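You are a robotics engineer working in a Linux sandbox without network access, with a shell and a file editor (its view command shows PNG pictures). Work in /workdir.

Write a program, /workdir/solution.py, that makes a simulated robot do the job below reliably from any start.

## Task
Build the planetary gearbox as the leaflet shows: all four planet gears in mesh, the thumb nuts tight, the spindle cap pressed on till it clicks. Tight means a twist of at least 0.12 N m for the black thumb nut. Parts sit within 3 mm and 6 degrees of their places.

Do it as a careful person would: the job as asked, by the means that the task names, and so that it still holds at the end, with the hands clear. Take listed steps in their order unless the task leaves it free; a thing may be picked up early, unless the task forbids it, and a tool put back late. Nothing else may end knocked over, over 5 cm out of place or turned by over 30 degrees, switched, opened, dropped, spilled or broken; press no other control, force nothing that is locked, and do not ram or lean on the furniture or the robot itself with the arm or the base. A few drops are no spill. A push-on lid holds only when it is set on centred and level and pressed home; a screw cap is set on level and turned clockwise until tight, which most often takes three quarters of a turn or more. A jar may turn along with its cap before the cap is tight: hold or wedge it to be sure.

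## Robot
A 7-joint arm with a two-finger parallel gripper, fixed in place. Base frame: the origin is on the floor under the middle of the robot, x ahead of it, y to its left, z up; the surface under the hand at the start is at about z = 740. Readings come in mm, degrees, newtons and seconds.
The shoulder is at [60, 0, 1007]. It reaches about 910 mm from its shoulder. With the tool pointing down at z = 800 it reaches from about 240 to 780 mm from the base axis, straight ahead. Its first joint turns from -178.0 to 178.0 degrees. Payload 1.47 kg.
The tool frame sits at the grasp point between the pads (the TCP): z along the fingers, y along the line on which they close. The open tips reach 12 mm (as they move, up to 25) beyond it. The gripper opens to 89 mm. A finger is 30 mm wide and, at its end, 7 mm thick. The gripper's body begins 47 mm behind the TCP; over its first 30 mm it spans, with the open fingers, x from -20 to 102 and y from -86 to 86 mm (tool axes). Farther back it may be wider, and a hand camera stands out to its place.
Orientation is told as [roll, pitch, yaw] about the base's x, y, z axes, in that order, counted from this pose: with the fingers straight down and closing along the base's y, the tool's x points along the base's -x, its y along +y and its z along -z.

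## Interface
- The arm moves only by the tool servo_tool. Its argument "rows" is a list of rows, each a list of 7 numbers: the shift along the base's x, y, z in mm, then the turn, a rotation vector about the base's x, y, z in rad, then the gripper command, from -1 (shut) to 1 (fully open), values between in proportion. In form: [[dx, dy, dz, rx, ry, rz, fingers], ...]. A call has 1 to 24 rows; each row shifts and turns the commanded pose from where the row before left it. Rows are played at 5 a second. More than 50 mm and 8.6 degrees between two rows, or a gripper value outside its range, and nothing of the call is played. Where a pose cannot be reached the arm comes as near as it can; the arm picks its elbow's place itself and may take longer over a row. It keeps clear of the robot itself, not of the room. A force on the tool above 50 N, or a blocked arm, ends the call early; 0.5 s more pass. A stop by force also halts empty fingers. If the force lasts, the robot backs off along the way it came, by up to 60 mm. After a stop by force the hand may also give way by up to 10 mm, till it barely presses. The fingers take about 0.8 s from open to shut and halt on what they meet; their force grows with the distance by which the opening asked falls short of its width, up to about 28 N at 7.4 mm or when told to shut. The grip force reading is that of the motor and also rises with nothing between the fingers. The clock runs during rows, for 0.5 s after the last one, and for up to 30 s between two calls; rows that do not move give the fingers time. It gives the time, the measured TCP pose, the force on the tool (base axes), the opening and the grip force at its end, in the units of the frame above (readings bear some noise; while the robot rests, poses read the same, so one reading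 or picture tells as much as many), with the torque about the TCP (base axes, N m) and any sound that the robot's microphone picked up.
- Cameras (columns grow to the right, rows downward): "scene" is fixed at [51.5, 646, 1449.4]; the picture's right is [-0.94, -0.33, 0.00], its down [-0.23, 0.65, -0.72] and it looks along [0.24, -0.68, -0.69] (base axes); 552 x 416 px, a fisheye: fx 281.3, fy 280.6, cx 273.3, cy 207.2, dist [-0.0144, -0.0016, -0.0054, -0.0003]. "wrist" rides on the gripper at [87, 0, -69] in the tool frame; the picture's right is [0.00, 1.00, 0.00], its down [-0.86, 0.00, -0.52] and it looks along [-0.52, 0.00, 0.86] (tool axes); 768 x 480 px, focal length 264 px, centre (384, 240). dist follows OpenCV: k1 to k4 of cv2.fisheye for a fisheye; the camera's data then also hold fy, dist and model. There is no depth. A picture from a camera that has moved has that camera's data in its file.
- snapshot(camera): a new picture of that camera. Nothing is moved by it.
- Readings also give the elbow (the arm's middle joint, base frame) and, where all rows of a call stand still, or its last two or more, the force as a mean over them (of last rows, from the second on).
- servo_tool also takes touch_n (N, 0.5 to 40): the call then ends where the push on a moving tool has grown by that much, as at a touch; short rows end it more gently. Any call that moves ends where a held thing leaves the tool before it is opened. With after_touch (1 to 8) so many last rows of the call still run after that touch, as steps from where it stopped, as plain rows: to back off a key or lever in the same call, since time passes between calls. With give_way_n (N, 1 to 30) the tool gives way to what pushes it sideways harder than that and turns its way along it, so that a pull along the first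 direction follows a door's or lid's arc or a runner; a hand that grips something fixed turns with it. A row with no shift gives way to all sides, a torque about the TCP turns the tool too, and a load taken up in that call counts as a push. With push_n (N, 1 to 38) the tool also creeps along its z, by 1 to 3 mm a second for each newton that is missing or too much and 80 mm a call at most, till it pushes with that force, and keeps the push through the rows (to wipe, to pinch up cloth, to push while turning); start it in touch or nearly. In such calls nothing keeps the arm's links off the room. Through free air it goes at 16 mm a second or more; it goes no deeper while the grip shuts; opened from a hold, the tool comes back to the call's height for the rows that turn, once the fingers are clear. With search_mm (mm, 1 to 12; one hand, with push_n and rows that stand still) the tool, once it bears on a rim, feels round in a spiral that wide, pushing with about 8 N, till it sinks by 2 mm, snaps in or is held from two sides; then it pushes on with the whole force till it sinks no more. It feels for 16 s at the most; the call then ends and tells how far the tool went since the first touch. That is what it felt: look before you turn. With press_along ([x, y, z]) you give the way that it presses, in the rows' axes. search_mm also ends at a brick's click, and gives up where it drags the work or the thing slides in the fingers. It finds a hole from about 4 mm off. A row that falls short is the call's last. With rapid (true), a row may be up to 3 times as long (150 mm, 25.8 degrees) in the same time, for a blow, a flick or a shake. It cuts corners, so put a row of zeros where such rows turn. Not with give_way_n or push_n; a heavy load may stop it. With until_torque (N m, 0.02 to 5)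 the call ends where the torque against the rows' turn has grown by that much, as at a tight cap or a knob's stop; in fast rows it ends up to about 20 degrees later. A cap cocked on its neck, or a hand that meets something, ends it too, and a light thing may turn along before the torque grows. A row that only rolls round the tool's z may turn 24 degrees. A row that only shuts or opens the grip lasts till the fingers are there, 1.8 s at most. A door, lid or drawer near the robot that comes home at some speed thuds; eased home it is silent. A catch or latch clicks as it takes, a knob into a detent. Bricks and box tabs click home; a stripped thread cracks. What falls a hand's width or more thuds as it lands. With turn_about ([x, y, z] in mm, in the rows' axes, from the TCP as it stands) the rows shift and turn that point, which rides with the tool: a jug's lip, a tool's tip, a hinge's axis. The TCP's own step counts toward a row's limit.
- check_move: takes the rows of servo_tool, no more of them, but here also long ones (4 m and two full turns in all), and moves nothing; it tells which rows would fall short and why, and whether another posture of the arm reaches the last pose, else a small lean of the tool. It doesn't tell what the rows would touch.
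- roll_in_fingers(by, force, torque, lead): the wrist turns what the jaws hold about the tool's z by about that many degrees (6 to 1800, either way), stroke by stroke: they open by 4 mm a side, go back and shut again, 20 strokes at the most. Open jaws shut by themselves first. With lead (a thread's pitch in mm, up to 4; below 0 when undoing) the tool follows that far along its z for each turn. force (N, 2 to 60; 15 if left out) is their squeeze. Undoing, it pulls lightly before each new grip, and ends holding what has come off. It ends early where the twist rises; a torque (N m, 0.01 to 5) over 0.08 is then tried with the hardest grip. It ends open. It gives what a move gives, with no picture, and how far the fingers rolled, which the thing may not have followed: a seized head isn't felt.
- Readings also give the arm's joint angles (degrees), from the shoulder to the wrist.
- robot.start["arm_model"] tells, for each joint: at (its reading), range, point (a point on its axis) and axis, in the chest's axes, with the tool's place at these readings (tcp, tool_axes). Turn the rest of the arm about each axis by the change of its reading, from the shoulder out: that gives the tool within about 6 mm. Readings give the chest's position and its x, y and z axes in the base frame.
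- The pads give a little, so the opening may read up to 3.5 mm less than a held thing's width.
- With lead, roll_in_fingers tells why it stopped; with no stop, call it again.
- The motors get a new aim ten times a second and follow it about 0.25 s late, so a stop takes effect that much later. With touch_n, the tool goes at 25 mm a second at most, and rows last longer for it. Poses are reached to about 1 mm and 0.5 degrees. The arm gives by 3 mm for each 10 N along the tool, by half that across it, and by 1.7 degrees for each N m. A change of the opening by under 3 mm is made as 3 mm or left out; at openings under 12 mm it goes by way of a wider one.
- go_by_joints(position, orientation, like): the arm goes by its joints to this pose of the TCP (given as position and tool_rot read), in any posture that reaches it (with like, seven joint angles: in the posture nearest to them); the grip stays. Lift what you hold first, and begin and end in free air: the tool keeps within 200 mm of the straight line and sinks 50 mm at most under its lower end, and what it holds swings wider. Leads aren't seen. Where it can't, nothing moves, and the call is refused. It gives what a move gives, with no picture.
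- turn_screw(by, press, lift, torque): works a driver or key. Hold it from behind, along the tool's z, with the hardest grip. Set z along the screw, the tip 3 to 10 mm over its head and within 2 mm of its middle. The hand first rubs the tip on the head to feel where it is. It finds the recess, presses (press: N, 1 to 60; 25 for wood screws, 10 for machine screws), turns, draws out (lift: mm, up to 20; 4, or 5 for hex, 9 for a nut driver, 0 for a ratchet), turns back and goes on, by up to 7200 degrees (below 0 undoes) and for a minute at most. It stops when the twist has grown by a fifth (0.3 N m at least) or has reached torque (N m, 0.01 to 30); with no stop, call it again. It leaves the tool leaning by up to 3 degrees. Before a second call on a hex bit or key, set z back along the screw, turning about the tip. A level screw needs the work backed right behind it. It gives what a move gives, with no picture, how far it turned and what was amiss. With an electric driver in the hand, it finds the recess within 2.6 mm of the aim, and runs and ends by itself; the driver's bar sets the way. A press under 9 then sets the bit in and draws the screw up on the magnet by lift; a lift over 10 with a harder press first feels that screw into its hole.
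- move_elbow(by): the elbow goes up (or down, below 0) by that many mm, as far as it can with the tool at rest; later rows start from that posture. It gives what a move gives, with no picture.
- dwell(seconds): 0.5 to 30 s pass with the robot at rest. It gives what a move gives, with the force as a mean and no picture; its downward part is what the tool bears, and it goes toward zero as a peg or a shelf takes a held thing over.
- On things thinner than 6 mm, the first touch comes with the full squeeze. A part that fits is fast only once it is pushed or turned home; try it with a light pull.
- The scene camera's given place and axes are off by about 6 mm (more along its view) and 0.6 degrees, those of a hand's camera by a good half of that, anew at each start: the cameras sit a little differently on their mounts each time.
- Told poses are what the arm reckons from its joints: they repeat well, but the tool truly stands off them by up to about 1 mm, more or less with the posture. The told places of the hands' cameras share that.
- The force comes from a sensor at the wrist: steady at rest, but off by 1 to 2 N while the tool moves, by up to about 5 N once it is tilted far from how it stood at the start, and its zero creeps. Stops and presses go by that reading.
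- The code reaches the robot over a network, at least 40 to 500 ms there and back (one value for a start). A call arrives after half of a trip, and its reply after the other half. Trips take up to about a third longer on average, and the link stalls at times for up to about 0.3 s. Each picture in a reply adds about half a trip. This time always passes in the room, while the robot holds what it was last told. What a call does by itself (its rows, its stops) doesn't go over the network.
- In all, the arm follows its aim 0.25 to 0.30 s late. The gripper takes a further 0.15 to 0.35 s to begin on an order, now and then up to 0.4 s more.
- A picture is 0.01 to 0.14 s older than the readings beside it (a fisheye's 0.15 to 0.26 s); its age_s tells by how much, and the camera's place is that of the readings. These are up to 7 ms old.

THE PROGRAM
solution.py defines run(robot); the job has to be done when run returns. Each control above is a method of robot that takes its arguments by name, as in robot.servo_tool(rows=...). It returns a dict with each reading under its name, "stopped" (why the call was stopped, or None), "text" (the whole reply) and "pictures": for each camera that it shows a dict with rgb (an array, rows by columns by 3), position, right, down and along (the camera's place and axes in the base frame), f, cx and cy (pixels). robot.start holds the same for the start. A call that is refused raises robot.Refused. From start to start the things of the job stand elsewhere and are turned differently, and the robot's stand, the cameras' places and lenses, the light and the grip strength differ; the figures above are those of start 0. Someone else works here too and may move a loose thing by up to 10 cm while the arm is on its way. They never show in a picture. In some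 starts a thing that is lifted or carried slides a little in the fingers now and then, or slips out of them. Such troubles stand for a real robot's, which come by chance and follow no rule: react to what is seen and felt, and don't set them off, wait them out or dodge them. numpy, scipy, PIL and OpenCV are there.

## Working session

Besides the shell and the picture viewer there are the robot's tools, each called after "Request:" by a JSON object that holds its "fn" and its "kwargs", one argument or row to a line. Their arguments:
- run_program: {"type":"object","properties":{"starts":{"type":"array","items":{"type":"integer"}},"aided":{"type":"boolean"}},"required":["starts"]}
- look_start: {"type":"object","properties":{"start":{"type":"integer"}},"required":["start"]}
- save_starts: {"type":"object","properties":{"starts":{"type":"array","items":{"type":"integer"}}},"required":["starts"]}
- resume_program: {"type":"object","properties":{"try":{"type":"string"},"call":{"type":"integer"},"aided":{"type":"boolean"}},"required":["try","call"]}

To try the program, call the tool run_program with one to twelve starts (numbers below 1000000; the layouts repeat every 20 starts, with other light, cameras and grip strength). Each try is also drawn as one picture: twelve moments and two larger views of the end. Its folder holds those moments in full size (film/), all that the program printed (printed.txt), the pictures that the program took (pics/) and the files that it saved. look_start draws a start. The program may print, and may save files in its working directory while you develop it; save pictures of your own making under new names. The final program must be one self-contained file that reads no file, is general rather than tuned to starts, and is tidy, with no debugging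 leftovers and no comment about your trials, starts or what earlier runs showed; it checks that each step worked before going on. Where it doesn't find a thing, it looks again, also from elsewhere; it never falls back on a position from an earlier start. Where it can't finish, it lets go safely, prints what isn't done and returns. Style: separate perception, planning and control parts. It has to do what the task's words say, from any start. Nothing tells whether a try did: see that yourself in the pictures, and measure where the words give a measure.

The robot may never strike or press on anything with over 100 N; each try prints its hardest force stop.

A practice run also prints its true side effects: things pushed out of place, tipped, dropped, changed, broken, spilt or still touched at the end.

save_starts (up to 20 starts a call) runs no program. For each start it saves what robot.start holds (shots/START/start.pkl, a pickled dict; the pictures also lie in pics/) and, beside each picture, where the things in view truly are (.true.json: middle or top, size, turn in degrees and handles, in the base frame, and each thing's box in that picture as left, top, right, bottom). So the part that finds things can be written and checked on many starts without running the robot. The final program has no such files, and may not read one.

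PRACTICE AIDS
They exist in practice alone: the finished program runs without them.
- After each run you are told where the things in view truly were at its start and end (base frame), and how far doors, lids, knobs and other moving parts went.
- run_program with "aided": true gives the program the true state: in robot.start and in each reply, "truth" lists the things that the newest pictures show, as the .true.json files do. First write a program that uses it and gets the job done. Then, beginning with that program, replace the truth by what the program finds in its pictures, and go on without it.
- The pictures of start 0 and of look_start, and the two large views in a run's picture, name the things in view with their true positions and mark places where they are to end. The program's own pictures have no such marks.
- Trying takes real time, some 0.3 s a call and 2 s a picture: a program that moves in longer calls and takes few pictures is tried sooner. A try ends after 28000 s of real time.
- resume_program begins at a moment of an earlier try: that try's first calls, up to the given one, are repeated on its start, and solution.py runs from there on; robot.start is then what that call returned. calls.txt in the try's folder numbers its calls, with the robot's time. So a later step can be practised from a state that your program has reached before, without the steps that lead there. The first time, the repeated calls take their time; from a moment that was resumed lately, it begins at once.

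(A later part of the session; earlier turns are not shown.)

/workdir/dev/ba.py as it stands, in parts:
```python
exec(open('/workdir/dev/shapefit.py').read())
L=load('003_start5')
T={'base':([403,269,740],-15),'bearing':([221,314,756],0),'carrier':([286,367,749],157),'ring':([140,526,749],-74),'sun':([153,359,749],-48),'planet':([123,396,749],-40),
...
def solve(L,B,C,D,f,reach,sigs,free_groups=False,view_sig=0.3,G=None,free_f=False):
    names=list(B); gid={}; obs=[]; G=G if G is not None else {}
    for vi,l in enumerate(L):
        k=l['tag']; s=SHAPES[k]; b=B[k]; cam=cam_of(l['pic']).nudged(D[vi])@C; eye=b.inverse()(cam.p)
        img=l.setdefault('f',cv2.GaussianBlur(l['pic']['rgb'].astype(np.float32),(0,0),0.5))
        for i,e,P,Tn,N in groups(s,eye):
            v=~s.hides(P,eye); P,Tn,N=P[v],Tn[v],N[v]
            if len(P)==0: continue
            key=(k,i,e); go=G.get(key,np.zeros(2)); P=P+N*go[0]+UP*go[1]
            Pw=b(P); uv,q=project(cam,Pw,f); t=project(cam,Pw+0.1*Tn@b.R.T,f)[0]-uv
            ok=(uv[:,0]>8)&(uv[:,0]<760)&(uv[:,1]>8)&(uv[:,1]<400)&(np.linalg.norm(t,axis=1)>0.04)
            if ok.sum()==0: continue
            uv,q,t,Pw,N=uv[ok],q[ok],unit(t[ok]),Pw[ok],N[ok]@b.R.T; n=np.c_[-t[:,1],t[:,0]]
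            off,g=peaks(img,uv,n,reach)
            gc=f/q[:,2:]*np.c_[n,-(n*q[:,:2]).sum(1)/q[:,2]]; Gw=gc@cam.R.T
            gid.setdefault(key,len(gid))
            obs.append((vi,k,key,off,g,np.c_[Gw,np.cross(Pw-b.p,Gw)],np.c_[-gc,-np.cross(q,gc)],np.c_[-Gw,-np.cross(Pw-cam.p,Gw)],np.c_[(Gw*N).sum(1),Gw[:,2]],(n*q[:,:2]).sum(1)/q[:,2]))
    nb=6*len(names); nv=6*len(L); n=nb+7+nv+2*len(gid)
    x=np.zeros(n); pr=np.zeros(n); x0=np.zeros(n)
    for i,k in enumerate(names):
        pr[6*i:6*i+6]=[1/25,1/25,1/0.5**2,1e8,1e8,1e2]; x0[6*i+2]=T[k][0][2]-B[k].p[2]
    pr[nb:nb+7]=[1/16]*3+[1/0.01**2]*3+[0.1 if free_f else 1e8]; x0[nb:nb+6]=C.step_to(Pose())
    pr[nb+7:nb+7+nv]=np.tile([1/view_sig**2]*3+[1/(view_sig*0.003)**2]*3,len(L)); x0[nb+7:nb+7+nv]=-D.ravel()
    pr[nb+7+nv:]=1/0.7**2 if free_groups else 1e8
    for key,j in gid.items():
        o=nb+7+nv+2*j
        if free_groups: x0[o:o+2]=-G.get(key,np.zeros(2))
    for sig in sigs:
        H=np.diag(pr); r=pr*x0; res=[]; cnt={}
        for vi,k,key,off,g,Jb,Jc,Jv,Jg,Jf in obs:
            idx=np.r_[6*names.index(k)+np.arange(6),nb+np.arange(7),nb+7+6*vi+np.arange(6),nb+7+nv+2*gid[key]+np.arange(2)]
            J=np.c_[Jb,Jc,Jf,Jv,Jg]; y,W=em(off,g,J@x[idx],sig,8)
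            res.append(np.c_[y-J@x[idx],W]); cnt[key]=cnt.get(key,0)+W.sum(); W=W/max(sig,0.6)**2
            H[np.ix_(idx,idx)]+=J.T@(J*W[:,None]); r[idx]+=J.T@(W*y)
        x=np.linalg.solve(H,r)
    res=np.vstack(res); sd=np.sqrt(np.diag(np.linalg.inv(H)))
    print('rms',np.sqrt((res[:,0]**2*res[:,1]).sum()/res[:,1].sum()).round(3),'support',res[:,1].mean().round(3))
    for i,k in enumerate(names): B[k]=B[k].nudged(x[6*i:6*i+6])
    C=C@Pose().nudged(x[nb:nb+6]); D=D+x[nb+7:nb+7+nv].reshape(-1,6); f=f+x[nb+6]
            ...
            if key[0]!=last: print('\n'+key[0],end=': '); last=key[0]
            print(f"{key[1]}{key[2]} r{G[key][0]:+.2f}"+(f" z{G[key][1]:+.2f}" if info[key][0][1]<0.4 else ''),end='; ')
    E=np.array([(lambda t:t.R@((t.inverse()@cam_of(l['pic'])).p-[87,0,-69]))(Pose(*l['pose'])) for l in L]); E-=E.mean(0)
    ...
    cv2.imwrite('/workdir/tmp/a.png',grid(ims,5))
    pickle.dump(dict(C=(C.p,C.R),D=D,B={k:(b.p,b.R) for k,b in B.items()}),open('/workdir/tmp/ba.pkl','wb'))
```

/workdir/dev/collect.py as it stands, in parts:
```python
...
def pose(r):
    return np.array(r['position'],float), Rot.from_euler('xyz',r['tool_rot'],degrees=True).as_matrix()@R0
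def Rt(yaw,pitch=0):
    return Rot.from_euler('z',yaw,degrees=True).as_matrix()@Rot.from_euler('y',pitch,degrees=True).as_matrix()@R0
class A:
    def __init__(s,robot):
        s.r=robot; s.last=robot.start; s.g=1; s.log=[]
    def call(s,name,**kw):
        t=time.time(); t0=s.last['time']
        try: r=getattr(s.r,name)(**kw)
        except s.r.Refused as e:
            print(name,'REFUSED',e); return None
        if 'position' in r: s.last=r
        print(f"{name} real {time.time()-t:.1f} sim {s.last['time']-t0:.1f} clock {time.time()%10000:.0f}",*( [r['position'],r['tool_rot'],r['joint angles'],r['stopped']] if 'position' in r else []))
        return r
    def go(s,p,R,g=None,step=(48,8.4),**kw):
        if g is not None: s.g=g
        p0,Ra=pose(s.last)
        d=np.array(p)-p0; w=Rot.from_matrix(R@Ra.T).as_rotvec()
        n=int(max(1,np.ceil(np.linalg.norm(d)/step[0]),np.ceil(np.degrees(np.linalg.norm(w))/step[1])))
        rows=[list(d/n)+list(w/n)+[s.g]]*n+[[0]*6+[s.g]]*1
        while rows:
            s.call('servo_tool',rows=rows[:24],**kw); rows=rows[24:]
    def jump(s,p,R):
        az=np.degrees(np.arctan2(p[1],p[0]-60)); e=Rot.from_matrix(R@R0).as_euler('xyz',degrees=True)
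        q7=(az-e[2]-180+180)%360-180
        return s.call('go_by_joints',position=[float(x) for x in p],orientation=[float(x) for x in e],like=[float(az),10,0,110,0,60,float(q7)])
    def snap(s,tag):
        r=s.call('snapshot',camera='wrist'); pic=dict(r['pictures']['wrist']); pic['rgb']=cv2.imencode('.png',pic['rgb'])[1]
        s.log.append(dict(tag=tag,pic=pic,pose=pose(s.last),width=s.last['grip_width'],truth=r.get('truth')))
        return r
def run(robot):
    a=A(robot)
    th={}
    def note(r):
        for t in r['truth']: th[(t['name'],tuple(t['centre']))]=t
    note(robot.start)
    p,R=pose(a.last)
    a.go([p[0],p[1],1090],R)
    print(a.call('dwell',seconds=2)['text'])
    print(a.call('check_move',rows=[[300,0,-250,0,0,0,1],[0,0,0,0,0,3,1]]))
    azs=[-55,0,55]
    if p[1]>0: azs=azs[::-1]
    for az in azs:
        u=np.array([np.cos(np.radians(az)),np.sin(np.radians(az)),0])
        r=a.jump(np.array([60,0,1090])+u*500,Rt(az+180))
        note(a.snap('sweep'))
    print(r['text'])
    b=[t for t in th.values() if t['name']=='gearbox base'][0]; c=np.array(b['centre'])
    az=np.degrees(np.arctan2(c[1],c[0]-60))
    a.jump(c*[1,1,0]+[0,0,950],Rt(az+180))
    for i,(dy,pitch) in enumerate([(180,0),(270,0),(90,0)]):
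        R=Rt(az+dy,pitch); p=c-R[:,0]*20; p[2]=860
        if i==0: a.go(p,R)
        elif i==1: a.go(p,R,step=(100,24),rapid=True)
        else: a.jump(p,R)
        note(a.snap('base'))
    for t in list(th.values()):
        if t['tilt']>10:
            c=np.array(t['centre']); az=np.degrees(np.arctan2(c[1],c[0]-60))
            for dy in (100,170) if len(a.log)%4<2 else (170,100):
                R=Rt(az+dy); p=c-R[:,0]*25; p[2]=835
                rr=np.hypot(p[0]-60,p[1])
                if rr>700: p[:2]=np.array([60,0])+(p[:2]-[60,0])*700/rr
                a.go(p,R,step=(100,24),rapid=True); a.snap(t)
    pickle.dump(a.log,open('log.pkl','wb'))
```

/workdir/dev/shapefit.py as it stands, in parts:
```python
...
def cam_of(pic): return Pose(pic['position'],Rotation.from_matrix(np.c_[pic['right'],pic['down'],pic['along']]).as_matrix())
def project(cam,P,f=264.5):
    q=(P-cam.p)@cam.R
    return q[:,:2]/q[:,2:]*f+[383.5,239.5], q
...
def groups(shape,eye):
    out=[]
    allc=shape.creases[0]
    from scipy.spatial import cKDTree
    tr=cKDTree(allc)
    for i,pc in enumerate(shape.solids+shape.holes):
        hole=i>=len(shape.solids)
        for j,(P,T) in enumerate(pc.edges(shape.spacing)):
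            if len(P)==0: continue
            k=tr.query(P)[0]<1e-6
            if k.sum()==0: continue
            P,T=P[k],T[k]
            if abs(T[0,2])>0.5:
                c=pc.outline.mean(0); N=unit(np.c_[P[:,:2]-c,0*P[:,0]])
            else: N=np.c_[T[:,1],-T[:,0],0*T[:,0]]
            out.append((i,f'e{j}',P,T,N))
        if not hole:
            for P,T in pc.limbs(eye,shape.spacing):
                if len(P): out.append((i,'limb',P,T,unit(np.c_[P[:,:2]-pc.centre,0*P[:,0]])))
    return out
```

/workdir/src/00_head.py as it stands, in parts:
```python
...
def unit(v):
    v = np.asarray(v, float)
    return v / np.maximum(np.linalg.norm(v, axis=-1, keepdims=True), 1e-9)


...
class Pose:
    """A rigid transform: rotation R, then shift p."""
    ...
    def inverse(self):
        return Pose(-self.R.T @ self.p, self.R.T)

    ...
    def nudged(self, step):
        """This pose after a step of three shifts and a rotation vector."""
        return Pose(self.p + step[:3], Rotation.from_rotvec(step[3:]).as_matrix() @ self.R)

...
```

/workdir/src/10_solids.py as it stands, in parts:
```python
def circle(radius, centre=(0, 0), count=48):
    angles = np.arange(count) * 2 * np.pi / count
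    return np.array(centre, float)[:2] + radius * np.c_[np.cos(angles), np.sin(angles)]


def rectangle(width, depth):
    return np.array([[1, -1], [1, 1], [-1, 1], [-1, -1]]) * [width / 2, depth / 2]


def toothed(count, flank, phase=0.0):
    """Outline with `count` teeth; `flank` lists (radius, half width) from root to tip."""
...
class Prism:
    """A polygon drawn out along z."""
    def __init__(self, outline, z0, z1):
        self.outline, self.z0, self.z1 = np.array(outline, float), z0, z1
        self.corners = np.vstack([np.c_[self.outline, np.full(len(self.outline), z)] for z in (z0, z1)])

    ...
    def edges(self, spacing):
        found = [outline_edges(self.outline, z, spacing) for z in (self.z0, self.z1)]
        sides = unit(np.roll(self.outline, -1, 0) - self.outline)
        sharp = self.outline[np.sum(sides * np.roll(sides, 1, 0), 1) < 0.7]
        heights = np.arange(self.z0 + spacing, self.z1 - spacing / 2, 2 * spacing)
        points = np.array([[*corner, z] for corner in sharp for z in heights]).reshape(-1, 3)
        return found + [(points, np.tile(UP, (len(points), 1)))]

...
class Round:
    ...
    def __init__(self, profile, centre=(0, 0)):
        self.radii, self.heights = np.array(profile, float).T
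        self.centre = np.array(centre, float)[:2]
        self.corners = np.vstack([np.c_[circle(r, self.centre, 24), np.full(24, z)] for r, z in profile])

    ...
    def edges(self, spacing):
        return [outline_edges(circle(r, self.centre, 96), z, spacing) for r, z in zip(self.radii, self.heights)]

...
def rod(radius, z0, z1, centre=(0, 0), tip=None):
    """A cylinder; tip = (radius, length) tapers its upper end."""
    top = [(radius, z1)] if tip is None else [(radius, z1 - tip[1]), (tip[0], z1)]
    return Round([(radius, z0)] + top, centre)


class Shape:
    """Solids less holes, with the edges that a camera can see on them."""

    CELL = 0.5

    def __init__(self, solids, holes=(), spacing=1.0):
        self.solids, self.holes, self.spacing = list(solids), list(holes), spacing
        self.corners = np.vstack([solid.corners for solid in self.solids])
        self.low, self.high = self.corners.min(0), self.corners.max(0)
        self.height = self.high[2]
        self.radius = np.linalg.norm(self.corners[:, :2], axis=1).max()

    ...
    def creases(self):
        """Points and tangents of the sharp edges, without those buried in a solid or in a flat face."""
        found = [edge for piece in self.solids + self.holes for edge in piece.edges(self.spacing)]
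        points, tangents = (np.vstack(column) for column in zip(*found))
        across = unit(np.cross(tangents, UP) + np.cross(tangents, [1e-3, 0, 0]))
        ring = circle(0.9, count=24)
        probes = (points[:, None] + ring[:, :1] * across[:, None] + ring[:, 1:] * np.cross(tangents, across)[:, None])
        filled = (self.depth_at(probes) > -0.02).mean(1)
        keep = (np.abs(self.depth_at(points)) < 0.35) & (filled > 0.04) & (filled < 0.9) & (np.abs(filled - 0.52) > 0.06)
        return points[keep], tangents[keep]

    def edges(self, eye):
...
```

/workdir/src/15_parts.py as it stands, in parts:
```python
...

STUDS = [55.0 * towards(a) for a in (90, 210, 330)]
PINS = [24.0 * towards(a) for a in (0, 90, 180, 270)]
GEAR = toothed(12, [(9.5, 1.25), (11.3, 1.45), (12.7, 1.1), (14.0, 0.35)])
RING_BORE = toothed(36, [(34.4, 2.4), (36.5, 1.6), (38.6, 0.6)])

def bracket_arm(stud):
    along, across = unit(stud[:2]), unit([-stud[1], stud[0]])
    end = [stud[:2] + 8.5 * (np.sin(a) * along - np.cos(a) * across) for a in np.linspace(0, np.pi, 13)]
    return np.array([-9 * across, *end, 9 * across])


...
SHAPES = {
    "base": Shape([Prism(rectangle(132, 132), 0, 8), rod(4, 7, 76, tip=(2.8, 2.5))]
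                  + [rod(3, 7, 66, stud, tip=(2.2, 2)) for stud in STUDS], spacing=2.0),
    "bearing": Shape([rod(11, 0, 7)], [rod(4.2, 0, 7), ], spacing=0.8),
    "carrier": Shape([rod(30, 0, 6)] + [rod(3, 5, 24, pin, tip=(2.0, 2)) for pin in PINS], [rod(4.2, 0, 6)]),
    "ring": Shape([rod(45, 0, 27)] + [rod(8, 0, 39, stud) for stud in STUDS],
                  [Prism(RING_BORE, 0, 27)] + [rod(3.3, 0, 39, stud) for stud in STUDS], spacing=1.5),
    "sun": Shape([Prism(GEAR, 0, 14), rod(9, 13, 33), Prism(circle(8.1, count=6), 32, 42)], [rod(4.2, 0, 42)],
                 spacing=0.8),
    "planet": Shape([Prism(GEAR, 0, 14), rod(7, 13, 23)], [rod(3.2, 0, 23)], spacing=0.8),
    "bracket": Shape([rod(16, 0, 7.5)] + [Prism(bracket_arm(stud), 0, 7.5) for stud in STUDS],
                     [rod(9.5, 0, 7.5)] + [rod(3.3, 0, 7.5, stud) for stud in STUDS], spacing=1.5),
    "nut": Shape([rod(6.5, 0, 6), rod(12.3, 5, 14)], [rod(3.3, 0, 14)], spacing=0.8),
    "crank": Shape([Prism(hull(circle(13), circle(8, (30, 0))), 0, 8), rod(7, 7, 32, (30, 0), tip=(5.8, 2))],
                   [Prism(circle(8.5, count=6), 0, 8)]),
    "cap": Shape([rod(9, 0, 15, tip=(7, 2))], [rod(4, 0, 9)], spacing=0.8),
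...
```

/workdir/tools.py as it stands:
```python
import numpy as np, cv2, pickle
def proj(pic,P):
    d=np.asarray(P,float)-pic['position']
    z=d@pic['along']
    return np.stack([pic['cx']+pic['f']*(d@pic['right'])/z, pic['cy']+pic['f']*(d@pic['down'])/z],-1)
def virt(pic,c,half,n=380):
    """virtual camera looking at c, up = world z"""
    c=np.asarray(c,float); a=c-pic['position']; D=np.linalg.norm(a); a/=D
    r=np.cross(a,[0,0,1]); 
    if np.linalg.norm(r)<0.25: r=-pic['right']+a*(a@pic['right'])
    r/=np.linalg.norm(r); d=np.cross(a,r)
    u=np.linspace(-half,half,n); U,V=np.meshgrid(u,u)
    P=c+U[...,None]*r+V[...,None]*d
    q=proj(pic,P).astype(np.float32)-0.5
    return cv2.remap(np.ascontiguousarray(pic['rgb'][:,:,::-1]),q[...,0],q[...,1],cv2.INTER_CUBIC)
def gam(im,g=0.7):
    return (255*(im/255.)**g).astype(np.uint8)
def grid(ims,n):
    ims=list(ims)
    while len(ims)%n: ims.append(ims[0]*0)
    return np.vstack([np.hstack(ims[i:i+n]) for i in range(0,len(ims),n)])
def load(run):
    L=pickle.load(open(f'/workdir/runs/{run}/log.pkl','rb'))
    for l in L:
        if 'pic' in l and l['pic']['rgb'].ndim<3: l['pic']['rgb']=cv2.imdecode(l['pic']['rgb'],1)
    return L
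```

View /workdir/tmp/a.png

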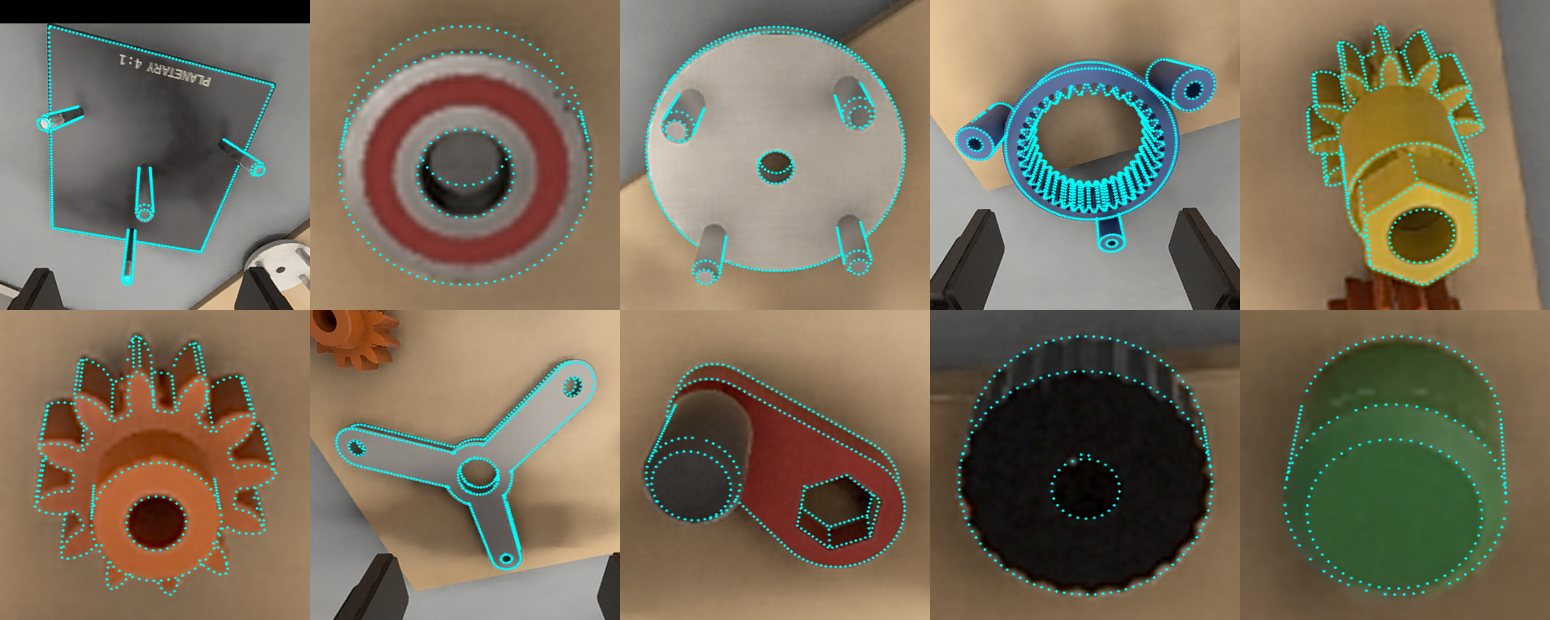

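```bash
cd /workdir; python3 - <<'EOF'
p='dev/ba.py'; s=open(p).read()
s=s.replace("go=G.get(key,np.zeros(2)); P=P+N*go[0]+UP*go[1]","go=G.get(key,np.zeros(3)); pc=(s.solids+s.holes)[i]; cc=unit(np.r_[getattr(pc,'centre',[0,0]),0]); P=P+N*go[0]+UP*go[1]+cc*go[2]")
s=s.replace("np.c_[(Gw*N).sum(1),Gw[:,2]]","np.c_[(Gw*N).sum(1),Gw[:,2],Gw@(b.R@cc)]")
s=s.replace("2*len(gid)","3*len(gid)").replace("nv+2*j","nv+3*j").replace("o:o+2","o:o+3").replace("np.zeros(2)","np.zeros(3)").replace("2*gid[key]+np.arange(2)","3*gid[key]+np.arange(3)")
s=s.replace("""else ''),end='; ')""","""else '')+(f" c{G[key][2]:+.2f}" if info[key][0][2]<0.4 else ''),end='; ')""")
open(p,'w').write(s)
p='src/15_parts.py'; s=open(p).read()
s=s.replace("stud[:2] + 8.5 *","stud[:2] + 9.5 *").replace("[-9 * across, *end, 9 * across]","[-10 * across, *end, 10 * across]")
s=s.replace("rod(16, 0, 7.5)","rod(17, 0, 7.5)").replace("rod(9.5, 0, 7.5)] + [rod(3.3,","rod(9.8, 0, 7.5)] + [rod(3.6,")
s=s.replace("rod(45, 0, 27)] + [rod(8, 0, 39","rod(47, 0, 27)] + [rod(8.5, 0, 39")
s=s.replace("circle(8.5, count=6)","circle(8.9, count=6)").replace("rod(7, 7, 32, (30, 0), tip=(5.8, 2))","rod(7.5, 7, 32, (30, 0), tip=(6, 2))")
s=s.replace("circle(8.1, count=6)","circle(8.4, count=6)")
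s=s.replace("Prism(GEAR, 0, 14), rod(7, 13, 23)","Prism(GEAR, 0, 14), rod(7, 13, 23)")
open(p,'w').write(s)
EOF
python3 dev/ba.py | tail -14; cat > tmp/t.py <<'EOF'
exec(open('/workdir/dev/shapefit.py').read())
L=load('003_start5'); L=[l for i,l in enumerate(L) if not (l['tag']=='sun' and i%4==0)]
d=pickle.load(open('tmp/ba.pkl','rb')); C=Pose(*d['C'])
def ortho(vi,z,c,half,outl,n=500):
    l=L[vi]; cam=cam_of(l['pic']).nudged(d['D'][vi])@C; b=Pose(*d['B'][l['tag']])
    u=np.linspace(-half,half,n); U,V=np.meshgrid(u+c[0],-u+c[1])
    uv=project(cam,b(np.c_[U.ravel(),V.ravel(),np.full(U.size,z)]))[0].astype(np.float32).reshape(n,n,2)
    im=gam(cv2.remap(np.ascontiguousarray(l['pic']['rgb'][:,:,::-1]),uv[...,0],uv[...,1],cv2.INTER_CUBIC),0.6)
    for o in outl: cv2.polylines(im,[(np.c_[o[:,0]-c[0]+half,half-(o[:,1]-c[1])]*(n-1)/2/half*16).astype(np.int32)],True,(0,255,255),1,cv2.LINE_AA,4)
    return im
def side(vi,c,half,zs,n=500):
    l=L[vi]; cam=cam_of(l['pic']).nudged(d['D'][vi])@C; b=Pose(*d['B'][l['tag']]); c=np.array(c,float)
    e=b.inverse()(cam.p)-c; r=unit(np.cross(UP,e))
    u=np.linspace(-half,half,n); U,V=np.meshgrid(u,-u)
    uv=project(cam,b(c+U.reshape(-1,1)*r+V.reshape(-1,1)*UP))[0].astype(np.float32).reshape(n,n,2)
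    im=gam(cv2.remap(np.ascontiguousarray(l['pic']['rgb'][:,:,::-1]),uv[...,0],uv[...,1],cv2.INTER_CUBIC),0.6)
    for z in zs:
        y=int((half-(z-c[2]))*n/2/half); cv2.line(im,(0,y),(n//2,y),(0,255,255)); cv2.putText(im,str(z),(5,y-3),0,.5,(0,255,255))
    return im
ims=[ortho(15,27,(0,-30),22,[RING_BORE,circle(47)]),ortho(19,14,(0,0),16,[GEAR]),ortho(18,42,(0,0),14,[circle(8.4,count=6),circle(4.2)]),
 ortho(4,7,(0,0),13,[circle(r) for r in (4.2,6.3,9,11)]),side(1,STUDS[0]+[0,0,55],18,[45,50,55,60,66]),side(1,[0,0,62],18,[55,60,65,70,76])]
cv2.imwrite('tmp/a.png',grid(ims,3))
EOF
python3 tmp/t.py
```

```text
nut [514.46  24.54 749.34] -0.2
cap [622.5  -21.08 749.37] 0.29

base: 0e1 r-0.83 z+3.12; 1e1 r+0.13 z+0.31; 1e2 r+0.07 z+1.03; 1limb r+0.04; 2e1 r-0.94 z-0.73 c-0.42; 2e2 r-1.41 z-0.90 c-0.41; 2limb r-0.18 c-0.31; 3e1 r-0.95 z-0.60 c-0.31; 3e2 r-0.15 z-2.52 c-0.33; 3limb r-0.08 c-0.29; 4e1 r-0.92 z-0.63 c-0.32; 4limb r-0.08 c-0.27; 
bearing: 0e0 r+0.04 z+0.10; 0e1 r-0.22 z-0.14; 0limb r-0.34; 1e0 r+0.16 z+0.95; 1e1 r-0.08 z-0.11; 
bracket: 0e0 r+0.08; 0e1 r+0.01 z-0.03; 1e0 r-0.18 z+0.11; 1e1 r-0.24 z-0.20; 2e0 r-0.18 z-0.02; 2e1 r-0.30 z-0.14; 3e0 r-0.24 z+0.04; 3e1 r-0.24 z-0.12; 4e0 r-0.05 z+0.06; 4e1 r-0.06 z-0.22; 5e1 r+0.01 z-0.04 c-0.43; 6e0 r-0.06 z+0.36 c-0.35; 6e1 r+0.10 z-0.13 c-0.37; 7e1 r-0.00 z-0.03 c-0.34; 
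cap: 0e0 r-0.08 z+0.31; 0e1 r+0.03 z+0.00; 0e2 r+0.05 z+0.41; 0limb r-0.14; 
carrier: 0e0 r+0.01 z-0.31; 0e1 r+0.14 z-0.16; 0limb r+0.19; 1e1 r+0.17 z-0.11 c+0.25; 1e2 r-0.07 z+0.24 c+0.23; 1limb r+0.01 c+0.21; 2e1 r+0.15 z-0.06 c+0.24; 2e2 r-0.05 z+0.58 c+0.25; 2limb r+0.04 c+0.20; 3e1 r+0.19 z-0.51 c+0.30; 3e2 r-0.08 z+0.33 c+0.26; 3limb r-0.00 c+0.18; 4e1 r+0.16 z-0.19 c+0.31; 4e2 r-0.07 z+0.18 c+0.27; 4limb r-0.01 c+0.17; 5e0 r+0.27 z+0.37; 5e1 r+0.01 z+0.17; 
crank: 0e0 r-0.04 z+0.23; 0e1 r+0.04 z+0.13; 1e1 r+0.09 z-0.19 c+0.09; 1e2 r+0.04 z+0.37 c+0.15; 1limb r-0.07 c+0.09; 2e0 r-0.01 z+0.52; 2e1 r+0.05 z+0.21; 2e2 r+0.11; 
nut: 1e0 r-0.03 z+0.56; 1e1 r-0.14 z-0.20; 1limb r-0.00; 2e0 r+0.15; 2e1 r+0.15 z-0.02; 
planet: 0e0 r+0.25 z-0.60; 0e1 r+0.31 z-0.76; 0e2 r+0.12; 1e1 r+0.01 z-0.55; 1limb r-0.23; 2e0 r+0.17; 2e1 r+0.04 z-0.30; 
ring: 0e0 r-0.51; 0e1 r-0.54 z+0.13; 0limb r-0.62; 1e1 r+0.03 z-0.07 c-0.44; 1limb r+0.02 c-0.41; 2e1 r-0.21 z+0.16 c-0.25; 2limb r+0.07 c-0.22; 3e0 r+0.01 c-0.36; 3e1 r-0.02 z-0.03 c-0.27; 3limb r+0.05 c-0.35; 4e0 r+1.10 z-1.15; 4e1 r-0.84 z+0.32; 4e2 r-0.48; 5e1 r-0.01 z+0.25 c-0.38; 6e1 r+0.01 z+0.11 c-0.23; 7e1 r+0.03 z+0.27 c-0.34; 
sun: 0e0 r+0.12 z-0.86; 0e1 r+0.25 z-0.67; 0e2 r+0.01; 1e1 r-0.06 z+0.77; 1limb r+0.23; 2e1 r-0.03 z-0.29; 2e2 r+0.04; 3e1 r+0.34 z-0.15; 
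D std [0.26 0.29 0.16] [0.02 0.03 0.02] E std [0.26 0.25 0.18] corr [np.float64(-0.25), np.float64(0.04), np.float64(0.06)]
```

View /workdir/tmp/a.png

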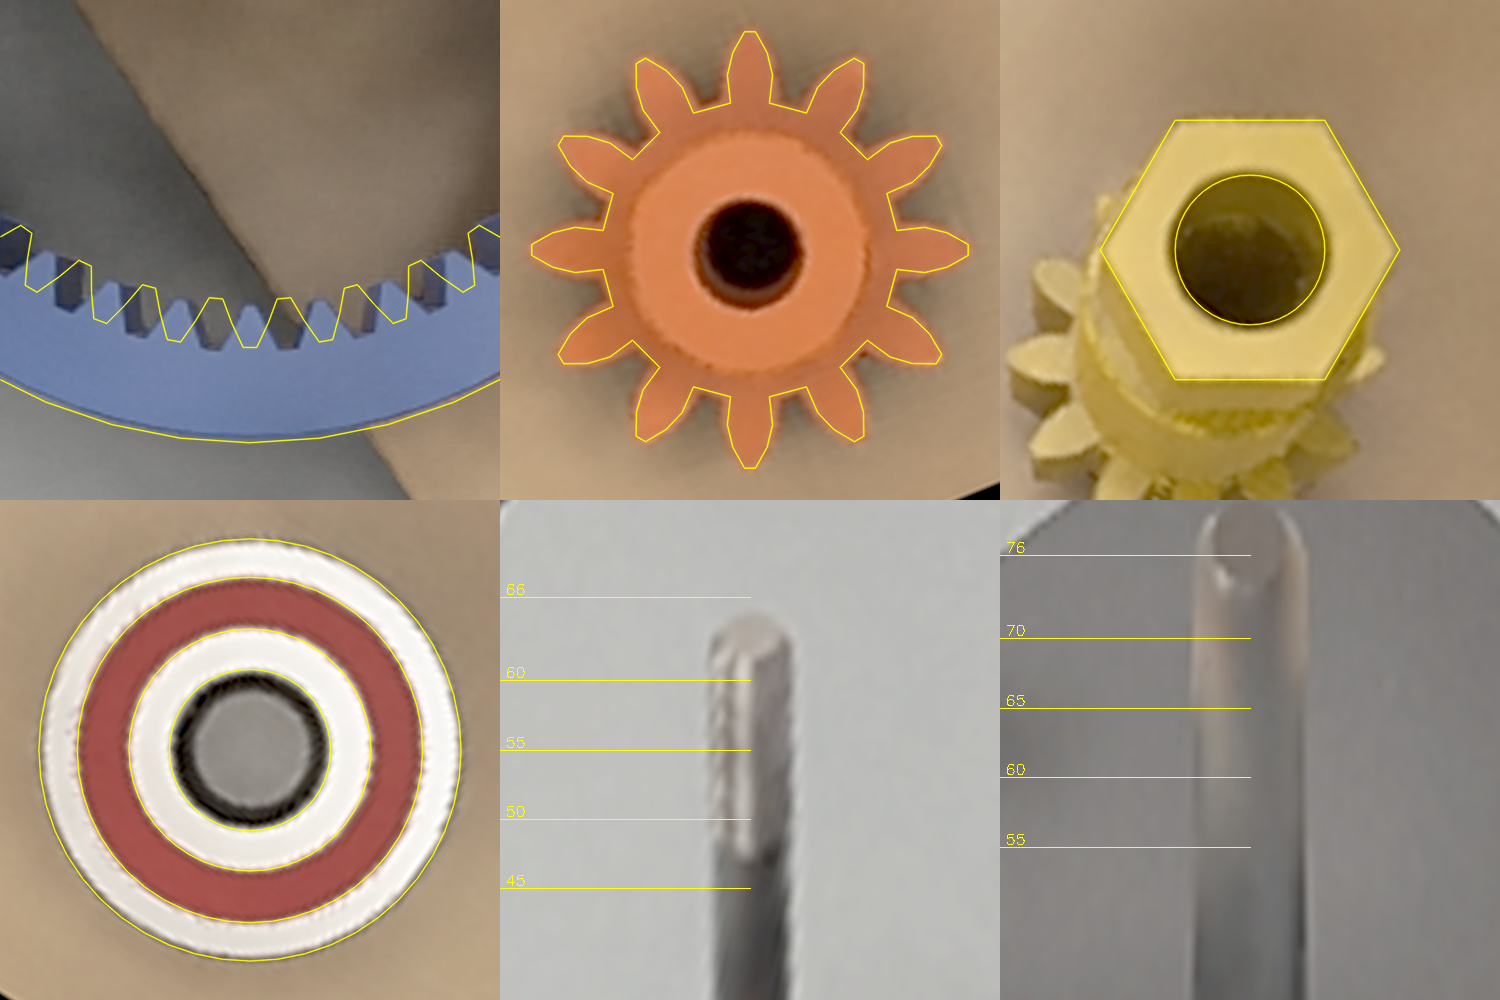

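```bash
cd /workdir; python3 - <<'EOF'
p='src/15_parts.py'; s=open(p).read()
s=s.replace("55.0 * towards","54.6 * towards")
s=s.replace("toothed(36, [(34.4, 2.4), (36.5, 1.6), (38.6, 0.6)])","toothed(36, [(34.9, 2.6), (36.7, 1.55), (38.7, 0.65)], phase=5)")
s=s.replace("rod(47, 0, 27)","rod(46.5, 0, 27)")
s=s.replace("Prism(rectangle(132, 132), 0, 8), rod(4, 7, 76, tip=(2.8, 2.5))","Prism(rectangle(132, 132), 0, 10), rod(4, 9, 76, tip=(2.7, 3))").replace("rod(3, 7, 66, stud, tip=(2.2, 2))","rod(2.9, 9, 62, stud, tip=(2.1, 2))")
s=s.replace("[rod(4.2, 0, 7), ], spacing=0.8)","[rod(4.2, 0, 7)], spacing=0.8, marks=[rod(6.3, 0, 7), rod(9, 0, 7)])")
s=s.replace("(9.5, 1.25), (11.3, 1.45), (12.7, 1.1), (14.0, 0.35)","(9.6, 1.35), (11.3, 1.5), (12.7, 1.15), (14.0, 0.4)")
s=s.replace("Prism(GEAR, 0, 14), rod(7, 13, 23)","Prism(GEAR, 0, 13), rod(7, 12, 23)").replace("Prism(GEAR, 0, 14), rod(9, 13, 33)","Prism(GEAR, 0, 13), rod(9, 12, 33)")
s=s.replace("[rod(4.2, 0, 42)]","[rod(4.4, 0, 42)]")
open(p,'w').write(s)
p='src/10_solids.py'; s=open(p).read()
s=s.replace('''    """Solids less holes, with the edges that a camera can see on them."""''','''    """Solids less holes, with the edges that a camera can see on them; marks add edges of colour."""''')
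s=s.replace("def __init__(self, solids, holes=(), spacing=1.0):\n        self.solids, self.holes, self.spacing = list(solids), list(holes), spacing","def __init__(self, solids, holes=(), spacing=1.0, marks=()):\n        self.solids, self.holes, self.spacing, self.marks = list(solids), list(holes), spacing, list(marks)")
s=s.replace("        return points[keep], tangents[keep]\n","        marked = [edge for mark in self.marks for edge in mark.edges(self.spacing)]\n        return tuple(np.vstack(column) for column in zip((points[keep], tangents[keep]), *marked))\n")
open(p,'w').write(s)
p='dev/shapefit.py'; s=open(p).read()
s=s.replace("enumerate(shape.solids+shape.holes)","enumerate(shape.solids+shape.holes+shape.marks)")
open(p,'w').write(s)
p='dev/ba.py'; s=open(p).read()
s=s.replace("(s.solids+s.holes)","(s.solids+s.holes+s.marks)").replace("1/0.5**2,1e8","1/0.05**2,1e8")
open(p,'w').write(s)
EOF
python3 dev/ba.py | tail -25; python3 -c "
import pickle,numpy as np
np.set_printoptions(precision=2,suppress=True,linewidth=200)
print(pickle.load(open('tmp/ba.pkl','rb'))['D'][:,:3].T)"
```

```text
rms 0.293 support 0.665
rms 0.29 support 0.665
[-1.65 -1.19  5.31] [0.13 0.23 0.3 ] 264.4999990558734
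base [402.8  267.18 740.01] -14.88
bearing [220.83 312.68 756.01] -0.15
carrier [285.6  365.39 749.  ] 156.67
ring [131.78 522.84 748.99] -74.27
sun [152.8  358.21 748.99] -47.93
planet [122.65 395.23 748.97] -39.83
bracket [659.41  95.29 749.02] -34.21
crank [587.46 178.02 749.01] -74.71
nut [514.51  24.55 749.  ] -0.48
cap [622.55 -21.08 749.  ] 1.4

base: 0e1 r+0.27 z-1.54; 1e1 r+0.12 z+0.94; 1e2 r+0.18 z+0.37; 1limb r+0.03; 2e1 r+0.17 z+0.21 c-0.25; 2e2 r-0.07 z+0.46 c-0.07; 2limb r-0.11 c-0.26; 3e1 r+0.07 z-0.23 c-0.08; 3e2 r-0.06 z+0.57 c-0.19; 3limb r+0.00 c-0.18; 4e1 r+0.28 z+0.36 c-0.13; 4e2 r-0.07 z+0.62 c-0.12; 4limb r-0.00 c-0.15; 
bearing: 0e0 r-0.01 z+0.06; 0e1 r-0.25 z-0.07; 0limb r-0.36; 1e0 r+0.15 z+1.02; 1e1 r-0.08 z-0.05; 2e1 r-0.02 z+0.03; 3e1 r+0.02 z+0.02; 
bracket: 0e0 r-0.02 z+0.37; 0e1 r-0.09 z+0.20; 1e0 r-0.24 z+0.39; 1e1 r-0.29 z+0.07; 2e0 r-0.24 z+0.20; 2e1 r-0.35 z+0.07; 3e0 r-0.32 z+0.28; 3e1 r-0.30 z+0.11; 4e0 r-0.09 z+0.29; 4e1 r-0.12 z+0.02; 5e1 r-0.01 z+0.21 c-0.38; 6e0 r-0.08 z+0.54 c-0.30; 6e1 r+0.08 z+0.04 c-0.32; 7e1 r-0.02 z+0.17 c-0.26; 
cap: 0e0 r-0.09 z+0.32; 0e1 r+0.02 z+0.00; 0e2 r+0.04 z+0.41; 0limb r-0.15; 
carrier: 0e0 r-0.03 z-0.31; 0e1 r+0.09 z-0.18; 0limb r+0.15; 1e1 r+0.16 z-0.15 c+0.21; 1e2 r-0.07 z+0.20 c+0.18; 1limb r+0.01 c+0.16; 2e1 r+0.14 z-0.09 c+0.20; 2e2 r-0.05 z+0.54 c+0.21; 2limb r+0.03 c+0.16; 3e1 r+0.18 z-0.53 c+0.26; 3e2 r-0.09 z+0.28 c+0.22; 3limb r-0.01 c+0.14; 4e1 r+0.15 z-0.22 c+0.27; 4e2 r-0.08 z+0.14 c+0.23; 4limb r-0.01 c+0.13; 5e0 r+0.27 z+0.37; 5e1 r+0.01 z+0.16; 
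crank: 0e0 r-0.04 z+0.31; 0e1 r+0.05 z+0.24; 1e1 r+0.10 z-0.07 c+0.11; 1e2 r+0.04 z+0.49 c+0.17; 1limb r-0.07 c+0.12; 2e0 r-0.01 z+0.63; 2e1 r+0.05 z+0.32; 2e2 r+0.11; 
nut: 1e0 r-0.04 z+0.55; 1e1 r-0.15 z-0.21; 1limb r-0.04; 2e0 r+0.14; 2e1 r+0.15 z-0.03; 
planet: 0e0 r+0.24 z-1.30; 0e1 r+0.21 z-0.76; 0e2 r+0.04; 1e1 r-0.03 z-1.57; 1limb r-0.26; 2e0 r+0.13; 2e1 r+0.03 z-1.33; 
ring: 0e0 r+0.09; 0e1 r+0.01 z-0.19; 0limb r-0.08; 1e1 r+0.01 z-0.34 c+0.01; 1limb r+0.04 c+0.10; 2e1 r-0.21 z-0.05 c+0.13; 2limb r+0.06 c+0.12; 3e0 r+0.07 c+0.05; 3e1 r+0.02 z-0.45 c+0.18; 3limb r+0.06 c+0.09; 4e0 r+0.94 z-1.37; 4e1 r+0.17 z-0.03; 4e2 r+0.12; 5e1 r-0.01 z-0.08 c+0.10; 6e1 r+0.01 z-0.05 c+0.11; 7e1 r+0.03 z-0.07 c+0.11; 
sun: 0e0 r-0.01 z-1.22; 0e1 r+0.15 z-0.01; 0e2 r-0.10; 1e1 r-0.12 z+0.36; 1limb r+0.17; 2e1 r-0.07 z-0.80; 2e2 r+0.05; 3e1 r+0.12 z-0.65; 
D std [0.21 0.24 0.15] [0.02 0.02 0.01] E std [0.26 0.25 0.18] corr [np.float64(-0.33), np.float64(0.05), np.float64(-0.03)]
[[ 0.02 -0.05  0.24 -0.21  0.37  0.02 -0.18 -0.21  0.11 -0.03 -0.21  0.12  0.08 -0.11  0.11 -0.08 -0.11  0.27 -0.16  0.28 -0.16  0.46 -0.58  0.2   0.   -0.14 -0.06  0.27 -0.25 -0.24  0.21  0.21
  -0.19 -0.04  0.03  0.2  -0.13 -0.2   0.14]
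 [ 0.24 -0.07 -0.02 -0.15  0.35 -0.14 -0.01 -0.2   0.24 -0.19  0.23 -0.28  0.51 -0.29 -0.24  0.02 -0.29  0.08  0.21  0.65 -0.7  -0.05  0.1   0.   -0.12  0.2  -0.09  0.11  0.26 -0.05 -0.32 -0.05
   0.14  0.03 -0.12  0.1  -0.02  0.07 -0.15]
 [ 0.02 -0.33 -0.04  0.13  0.05 -0.06 -0.08 -0.04 -0.03 -0.1  -0.03  0.14  0.03  0.17  0.1   0.04  0.1  -0.08  0.27  0.45 -0.17  0.04  0.33 -0.18 -0.06 -0.24 -0.04 -0.17  0.06 -0.03 -0.1  -0.14
   0.04  0.15 -0.13 -0.06 -0.01  0.14 -0.17]]
```

```bash
cd /workdir; python3 - <<'EOF'
s=open('dev/collect.py').read()
s=s[:s.index('def run(robot)')].replace("        print(f\"{name} real","        s.trace.append((name,kw,{k:v for k,v in r.items() if k not in('pictures','truth')}))\n        if 0: print(f\"{name} real").replace("s.log=[]","s.log=[]; s.trace=[]")
s+='''
def run(robot):
    a=A(robot)
    def step(d,w=(0,0,0),n=1,hold=0,**kw):
        return a.call('servo_tool',rows=[[*(np.array(d)/n),*(np.radians(w)/n),a.g]]*n+[[0]*6+[a.g]]*hold,**kw)
    x=robot.start['position'][0]
    if x<100: # start 5
        c=np.array([132,523,0.]); R=Rt(250)
        a.jump(c+[0,0,950],R); a.go(c-R[:,0]*15+[0,0,835],R); a.snap('ring'); a.call('dwell',seconds=1); a.snap('ring')
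        for d in [(0,0,0),(.3,0,0),(.3,0,0),(.3,0,0),(1,0,0),(-.3,0,0),(-.3,0,0),(-1,0,0),(0,.5,0),(0,-.5,0),(0,0,-10),(0,0,10),(20,0,0),(-20,0,0),(0,20,0),(0,-20,0),(0,0,40),(0,0,-40)]:
            step(d); a.snap('ring')
        for w in [(0,0,.3),(0,0,.3),(0,0,-.6),(.5,0,0),(-.5,0,0),(0,0,8),(0,0,-8)]:
            step((0,0,0),w); a.snap('ring')
    elif x>455: # start 18 gripper
        R=Rt(200); c=np.array([585,150,0.])
        a.jump([330,450,950],Rt(240)); 
        a.go([300,435,800],Rt(240))
        for g in (1,.5,0,-.3,-.6,-.8,-1):
            a.g=g; step((0,0,0),hold=3); a.snap('fingers')
        a.go([395,150,830],Rt(240),g=1)
        a.go([425,190,790],Rt(240))
        for g in (1,.5,0,-.5,-1):
            a.g=g; step((0,0,0),hold=3); step((0,0,-50),n=10,touch_n=3); a.call('dwell',seconds=.5); step((0,0,0.7),hold=2); step((0,0,0.7),hold=2); step((0,0,20))
    else: # start 4: side views
        for name,c in [('planet',(245,372,760)),('sun',(262,322,770)),('bearing',(333,279,759)),('base',(483,216,770)),('carrier',(398,327,760)),('ring',(294,512,768)),('nut',(626,81,756)),('cap',(687,-50,756)),('crank',(674,167,765))]:
            c=np.array(c,float); az=np.degrees(np.arctan2(c[1],c[0]-60))
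            for k,(dy,back) in enumerate([(0,45),(0,-25)]):
                R=Rt(az+180+dy); p=c+R[:,0]*back; p[2]=850 if name=='base' else 812
                if np.hypot(p[0]-60,p[1])>700: continue
                if name=='planet' and k==0: a.jump(p+[0,0,100],R)
                if k==0: a.go([*a.last['position'][:2],850],pose(a.last)[1]); a.go([*p[:2],850],R,step=(100,24),rapid=True)
                a.go(p,R); a.snap(name)
    pickle.dump(a.log,open('log.pkl','wb')); pickle.dump(a.trace,open('trace.pkl','wb'))
'''
open('solution.py','w').write(s)
EOF
```

```text
(no output)
```

Request:
{"fn": "run_program", "kwargs": {
  "starts": [5,18,4],
  "aided": true
}}

```text
start 5: the program ran to its end; ended at 35 s after 55 calls; force stops 0; side effects: none; picture: runs/005_start5/film.png
truly, at the start (base frame, mm): gearbox base middle [403.0, 269.0, 778.0], turned -15.0 degrees; thrust bearing middle [221.0, 314.0, 759.0], turned -40.0 degrees; planet carrier middle [286.0, 367.0, 761.0], turned 157.0 degrees; ring gear middle [140.0, 526.0, 768.0], turned -74.0 degrees; sun gear middle [172.0, 357.0, 770.0], turned -40.0 degrees; planet gear middle [75.0, 436.0, 760.0], turned -40.0 degrees; planet gear middle [123.0, 396.0, 760.0], turned -40.0 degrees; planet gear middle [579.0, 64.0, 760.0], turned -66.0 degrees; planet gear middle [642.0, 29.0, 760.0], turned -103.0 degrees; top bracket middle [667.0, 108.0, 753.0], turned -34.0 degrees; gearbox crank middle [591.0, 167.0, 765.0], turned -75.0 degrees; black thumb nut middle [459.0, 61.0, 756.0], turned 12.0 degrees; black thumb nut middle [515.0, 26.0, 756.0], turned -52.0 degrees; black thumb nut middle [571.0, 15.0, 756.0], turned -34.0 degrees; spindle cap middle [623.0, -20.0, 756.0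], turned -34.0 degrees; gear board middle [199.0, 436.0, 750.0], turned -40.0 degrees
truly, at the end (base frame, mm): gearbox base middle [403.0, 269.0, 778.0], turned -15.0 degrees; thrust bearing middle [221.0, 314.0, 759.0], turned -40.0 degrees; planet carrier middle [286.0, 367.0, 761.0], turned 157.0 degrees; ring gear middle [140.0, 526.0, 768.0], turned -74.0 degrees; sun gear middle [172.0, 357.0, 770.0], turned -40.0 degrees; planet gear middle [75.0, 436.0, 760.0], turned -40.0 degrees; planet gear middle [123.0, 396.0, 760.0], turned -40.0 degrees; planet gear middle [579.0, 64.0, 760.0], turned -66.0 degrees; planet gear middle [642.0, 29.0, 760.0], turned -103.0 degrees; top bracket middle [667.0, 108.0, 753.0], turned -34.0 degrees; gearbox crank middle [591.0, 167.0, 765.0], turned -75.0 degrees; black thumb nut middle [459.0, 61.0, 756.0], turned 12.0 degrees; black thumb nut middle [515.0, 26.0, 756.0], turned -52.0 degrees; black thumb nut middle [571.0, 15.0, 756.0], turned -34.0 degrees; spindle cap middle [623.0, -20.0, 756.0], turned -34.0 degrees; gear board middle [199.0, 436.0, 750.0], turned -40.0 degrees

start 18: the program ran to its end; ended at 76 s after 48 calls; force stops 0; side effects: none; picture: runs/005_start18/film.png
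truly, at the start (base frame, mm): gearbox base middle [493.0, 295.0, 778.0], turned -5.0 degrees; thrust bearing middle [303.0, 327.0, 759.0], turned -47.0 degrees; planet carrier middle [337.0, 467.0, 761.0], turned -65.0 degrees; ring gear middle [263.0, 571.0, 768.0], turned 101.0 degrees; sun gear middle [273.0, 369.0, 770.0], turned 36.0 degrees; planet gear middle [126.0, 476.0, 757.0], turned 98.0 degrees; planet gear middle [215.0, 420.0, 760.0], turned -47.0 degrees; planet gear middle [514.0, 111.0, 760.0], turned 161.0 degrees; planet gear middle [549.0, 46.0, 760.0], turned 77.0 degrees; top bracket middle [724.0, 95.0, 753.0], turned -45.0 degrees; gearbox crank middle [654.0, 207.0, 765.0], turned 118.0 degrees; black thumb nut middle [588.0, 178.0, 756.0], turned 23.0 degrees; black thumb nut middle [584.0, 85.0, 756.0], turned 97.0 degrees; black thumb nut middle [612.0, 21.0, 756.0], turned -45.0 degrees; spindle cap middle [665.0, 11.0, 756.0], turned -45.0 degrees; cover board middle [651.0, 99.0, 744.0], turned -45.0 degrees
truly, at the end (base frame, mm): gearbox base middle [493.0, 295.0, 778.0], turned -5.0 degrees; thrust bearing middle [303.0, 327.0, 759.0], turned -47.0 degrees; planet carrier middle [249.0, 487.0, 761.0], turned -63.0 degrees; ring gear middle [263.0, 571.0, 768.0], turned 101.0 degrees; sun gear middle [273.0, 369.0, 770.0], turned 36.0 degrees; planet gear middle [126.0, 476.0, 757.0], turned 98.0 degrees; planet gear middle [215.0, 420.0, 760.0], turned -47.0 degrees; planet gear middle [514.0, 111.0, 760.0], turned 161.0 degrees; planet gear middle [549.0, 46.0, 760.0], turned 77.0 degrees; top bracket middle [724.0, 95.0, 753.0], turned -45.0 degrees; gearbox crank middle [654.0, 207.0, 765.0], turned 118.0 degrees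; black thumb nut middle [588.0, 178.0, 756.0], turned 23.0 degrees; black thumb nut middle [584.0, 85.0, 756.0], turned 97.0 degrees; black thumb nut middle [612.0, 21.0, 756.0], turned -45.0 degrees; cover board middle [651.0, 99.0, 744.0], turned -45.0 degrees; gear board middle [296.0, 451.0, 750.0], turned -47.0 degrees

start 4: the program ran to its end; ended at 52 s after 55 calls; force stops 0; side effects: none; picture: runs/005_start4/film.png
truly, at the start (base frame, mm): gearbox base middle [483.0, 216.0, 778.0], turned -63.0 degrees; thrust bearing middle [333.0, 279.0, 759.0], turned -47.0 degrees; planet carrier middle [398.0, 327.0, 761.0], turned 57.0 degrees; ring gear middle [294.0, 512.0, 768.0], turned 135.0 degrees; sun gear middle [262.0, 322.0, 770.0], turned -29.0 degrees; planet gear middle [175.0, 450.0, 756.0], turned -57.0 degrees; planet gear middle [245.0, 372.0, 760.0], turned -47.0 degrees; planet gear middle [744.0, -32.0, 760.0], turned -55.0 degrees; planet gear middle [554.0, 115.0, 760.0], turned -67.0 degrees; top bracket middle [746.0, 72.0, 753.0], turned -41.0 degrees; gearbox crank middle [674.0, 167.0, 765.0], turned -77.0 degrees; black thumb nut middle [600.0, 166.0, 756.0], turned -103.0 degrees; black thumb nut middle [626.0, 81.0, 756.0], turned -41.0 degrees; black thumb nut middle [640.0, -10.0, 756.0], turned -41.0 degrees; spindle cap middle [687.0, -50.0, 756.0], turned -41.0 degrees; gear board middle [325.0, 403.0, 750.0], turned -47.0 degrees
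truly, at the end (base frame, mm): gearbox base middle [483.0, 216.0, 778.0], turned -63.0 degrees; thrust bearing middle [333.0, 279.0, 759.0], turned -47.0 degrees; planet carrier middle [398.0, 327.0, 761.0], turned 57.0 degrees; ring gear middle [294.0, 512.0, 768.0], turned 135.0 degrees; sun gear middle [262.0, 322.0, 770.0], turned -29.0 degrees; planet gear middle [175.0, 450.0, 756.0], turned -57.0 degrees; planet gear middle [245.0, 372.0, 760.0], turned -47.0 degrees; planet gear middle [744.0, -32.0, 760.0], turned -55.0 degrees; planet gear middle [554.0, 115.0, 760.0], turned -67.0 degrees; top bracket middle [746.0, 72.0, 753.0], turned -41.0 degrees; gearbox crank middle [674.0, 167.0, 765.0], turned -77.0 degrees; black thumb nut middle [600.0, 166.0, 756.0], turned -103.0 degrees; black thumb nut middle [626.0, 81.0, 756.0], turned -41.0 degrees; black thumb nut middle [640.0, -10.0, 756.0], turned -41.0 degrees; spindle cap middle [687.0, -50.0, 756.0], turned -41.0 degrees; cover board middle [672.0, 71.0, 744.0], turned -41.0 degrees
```

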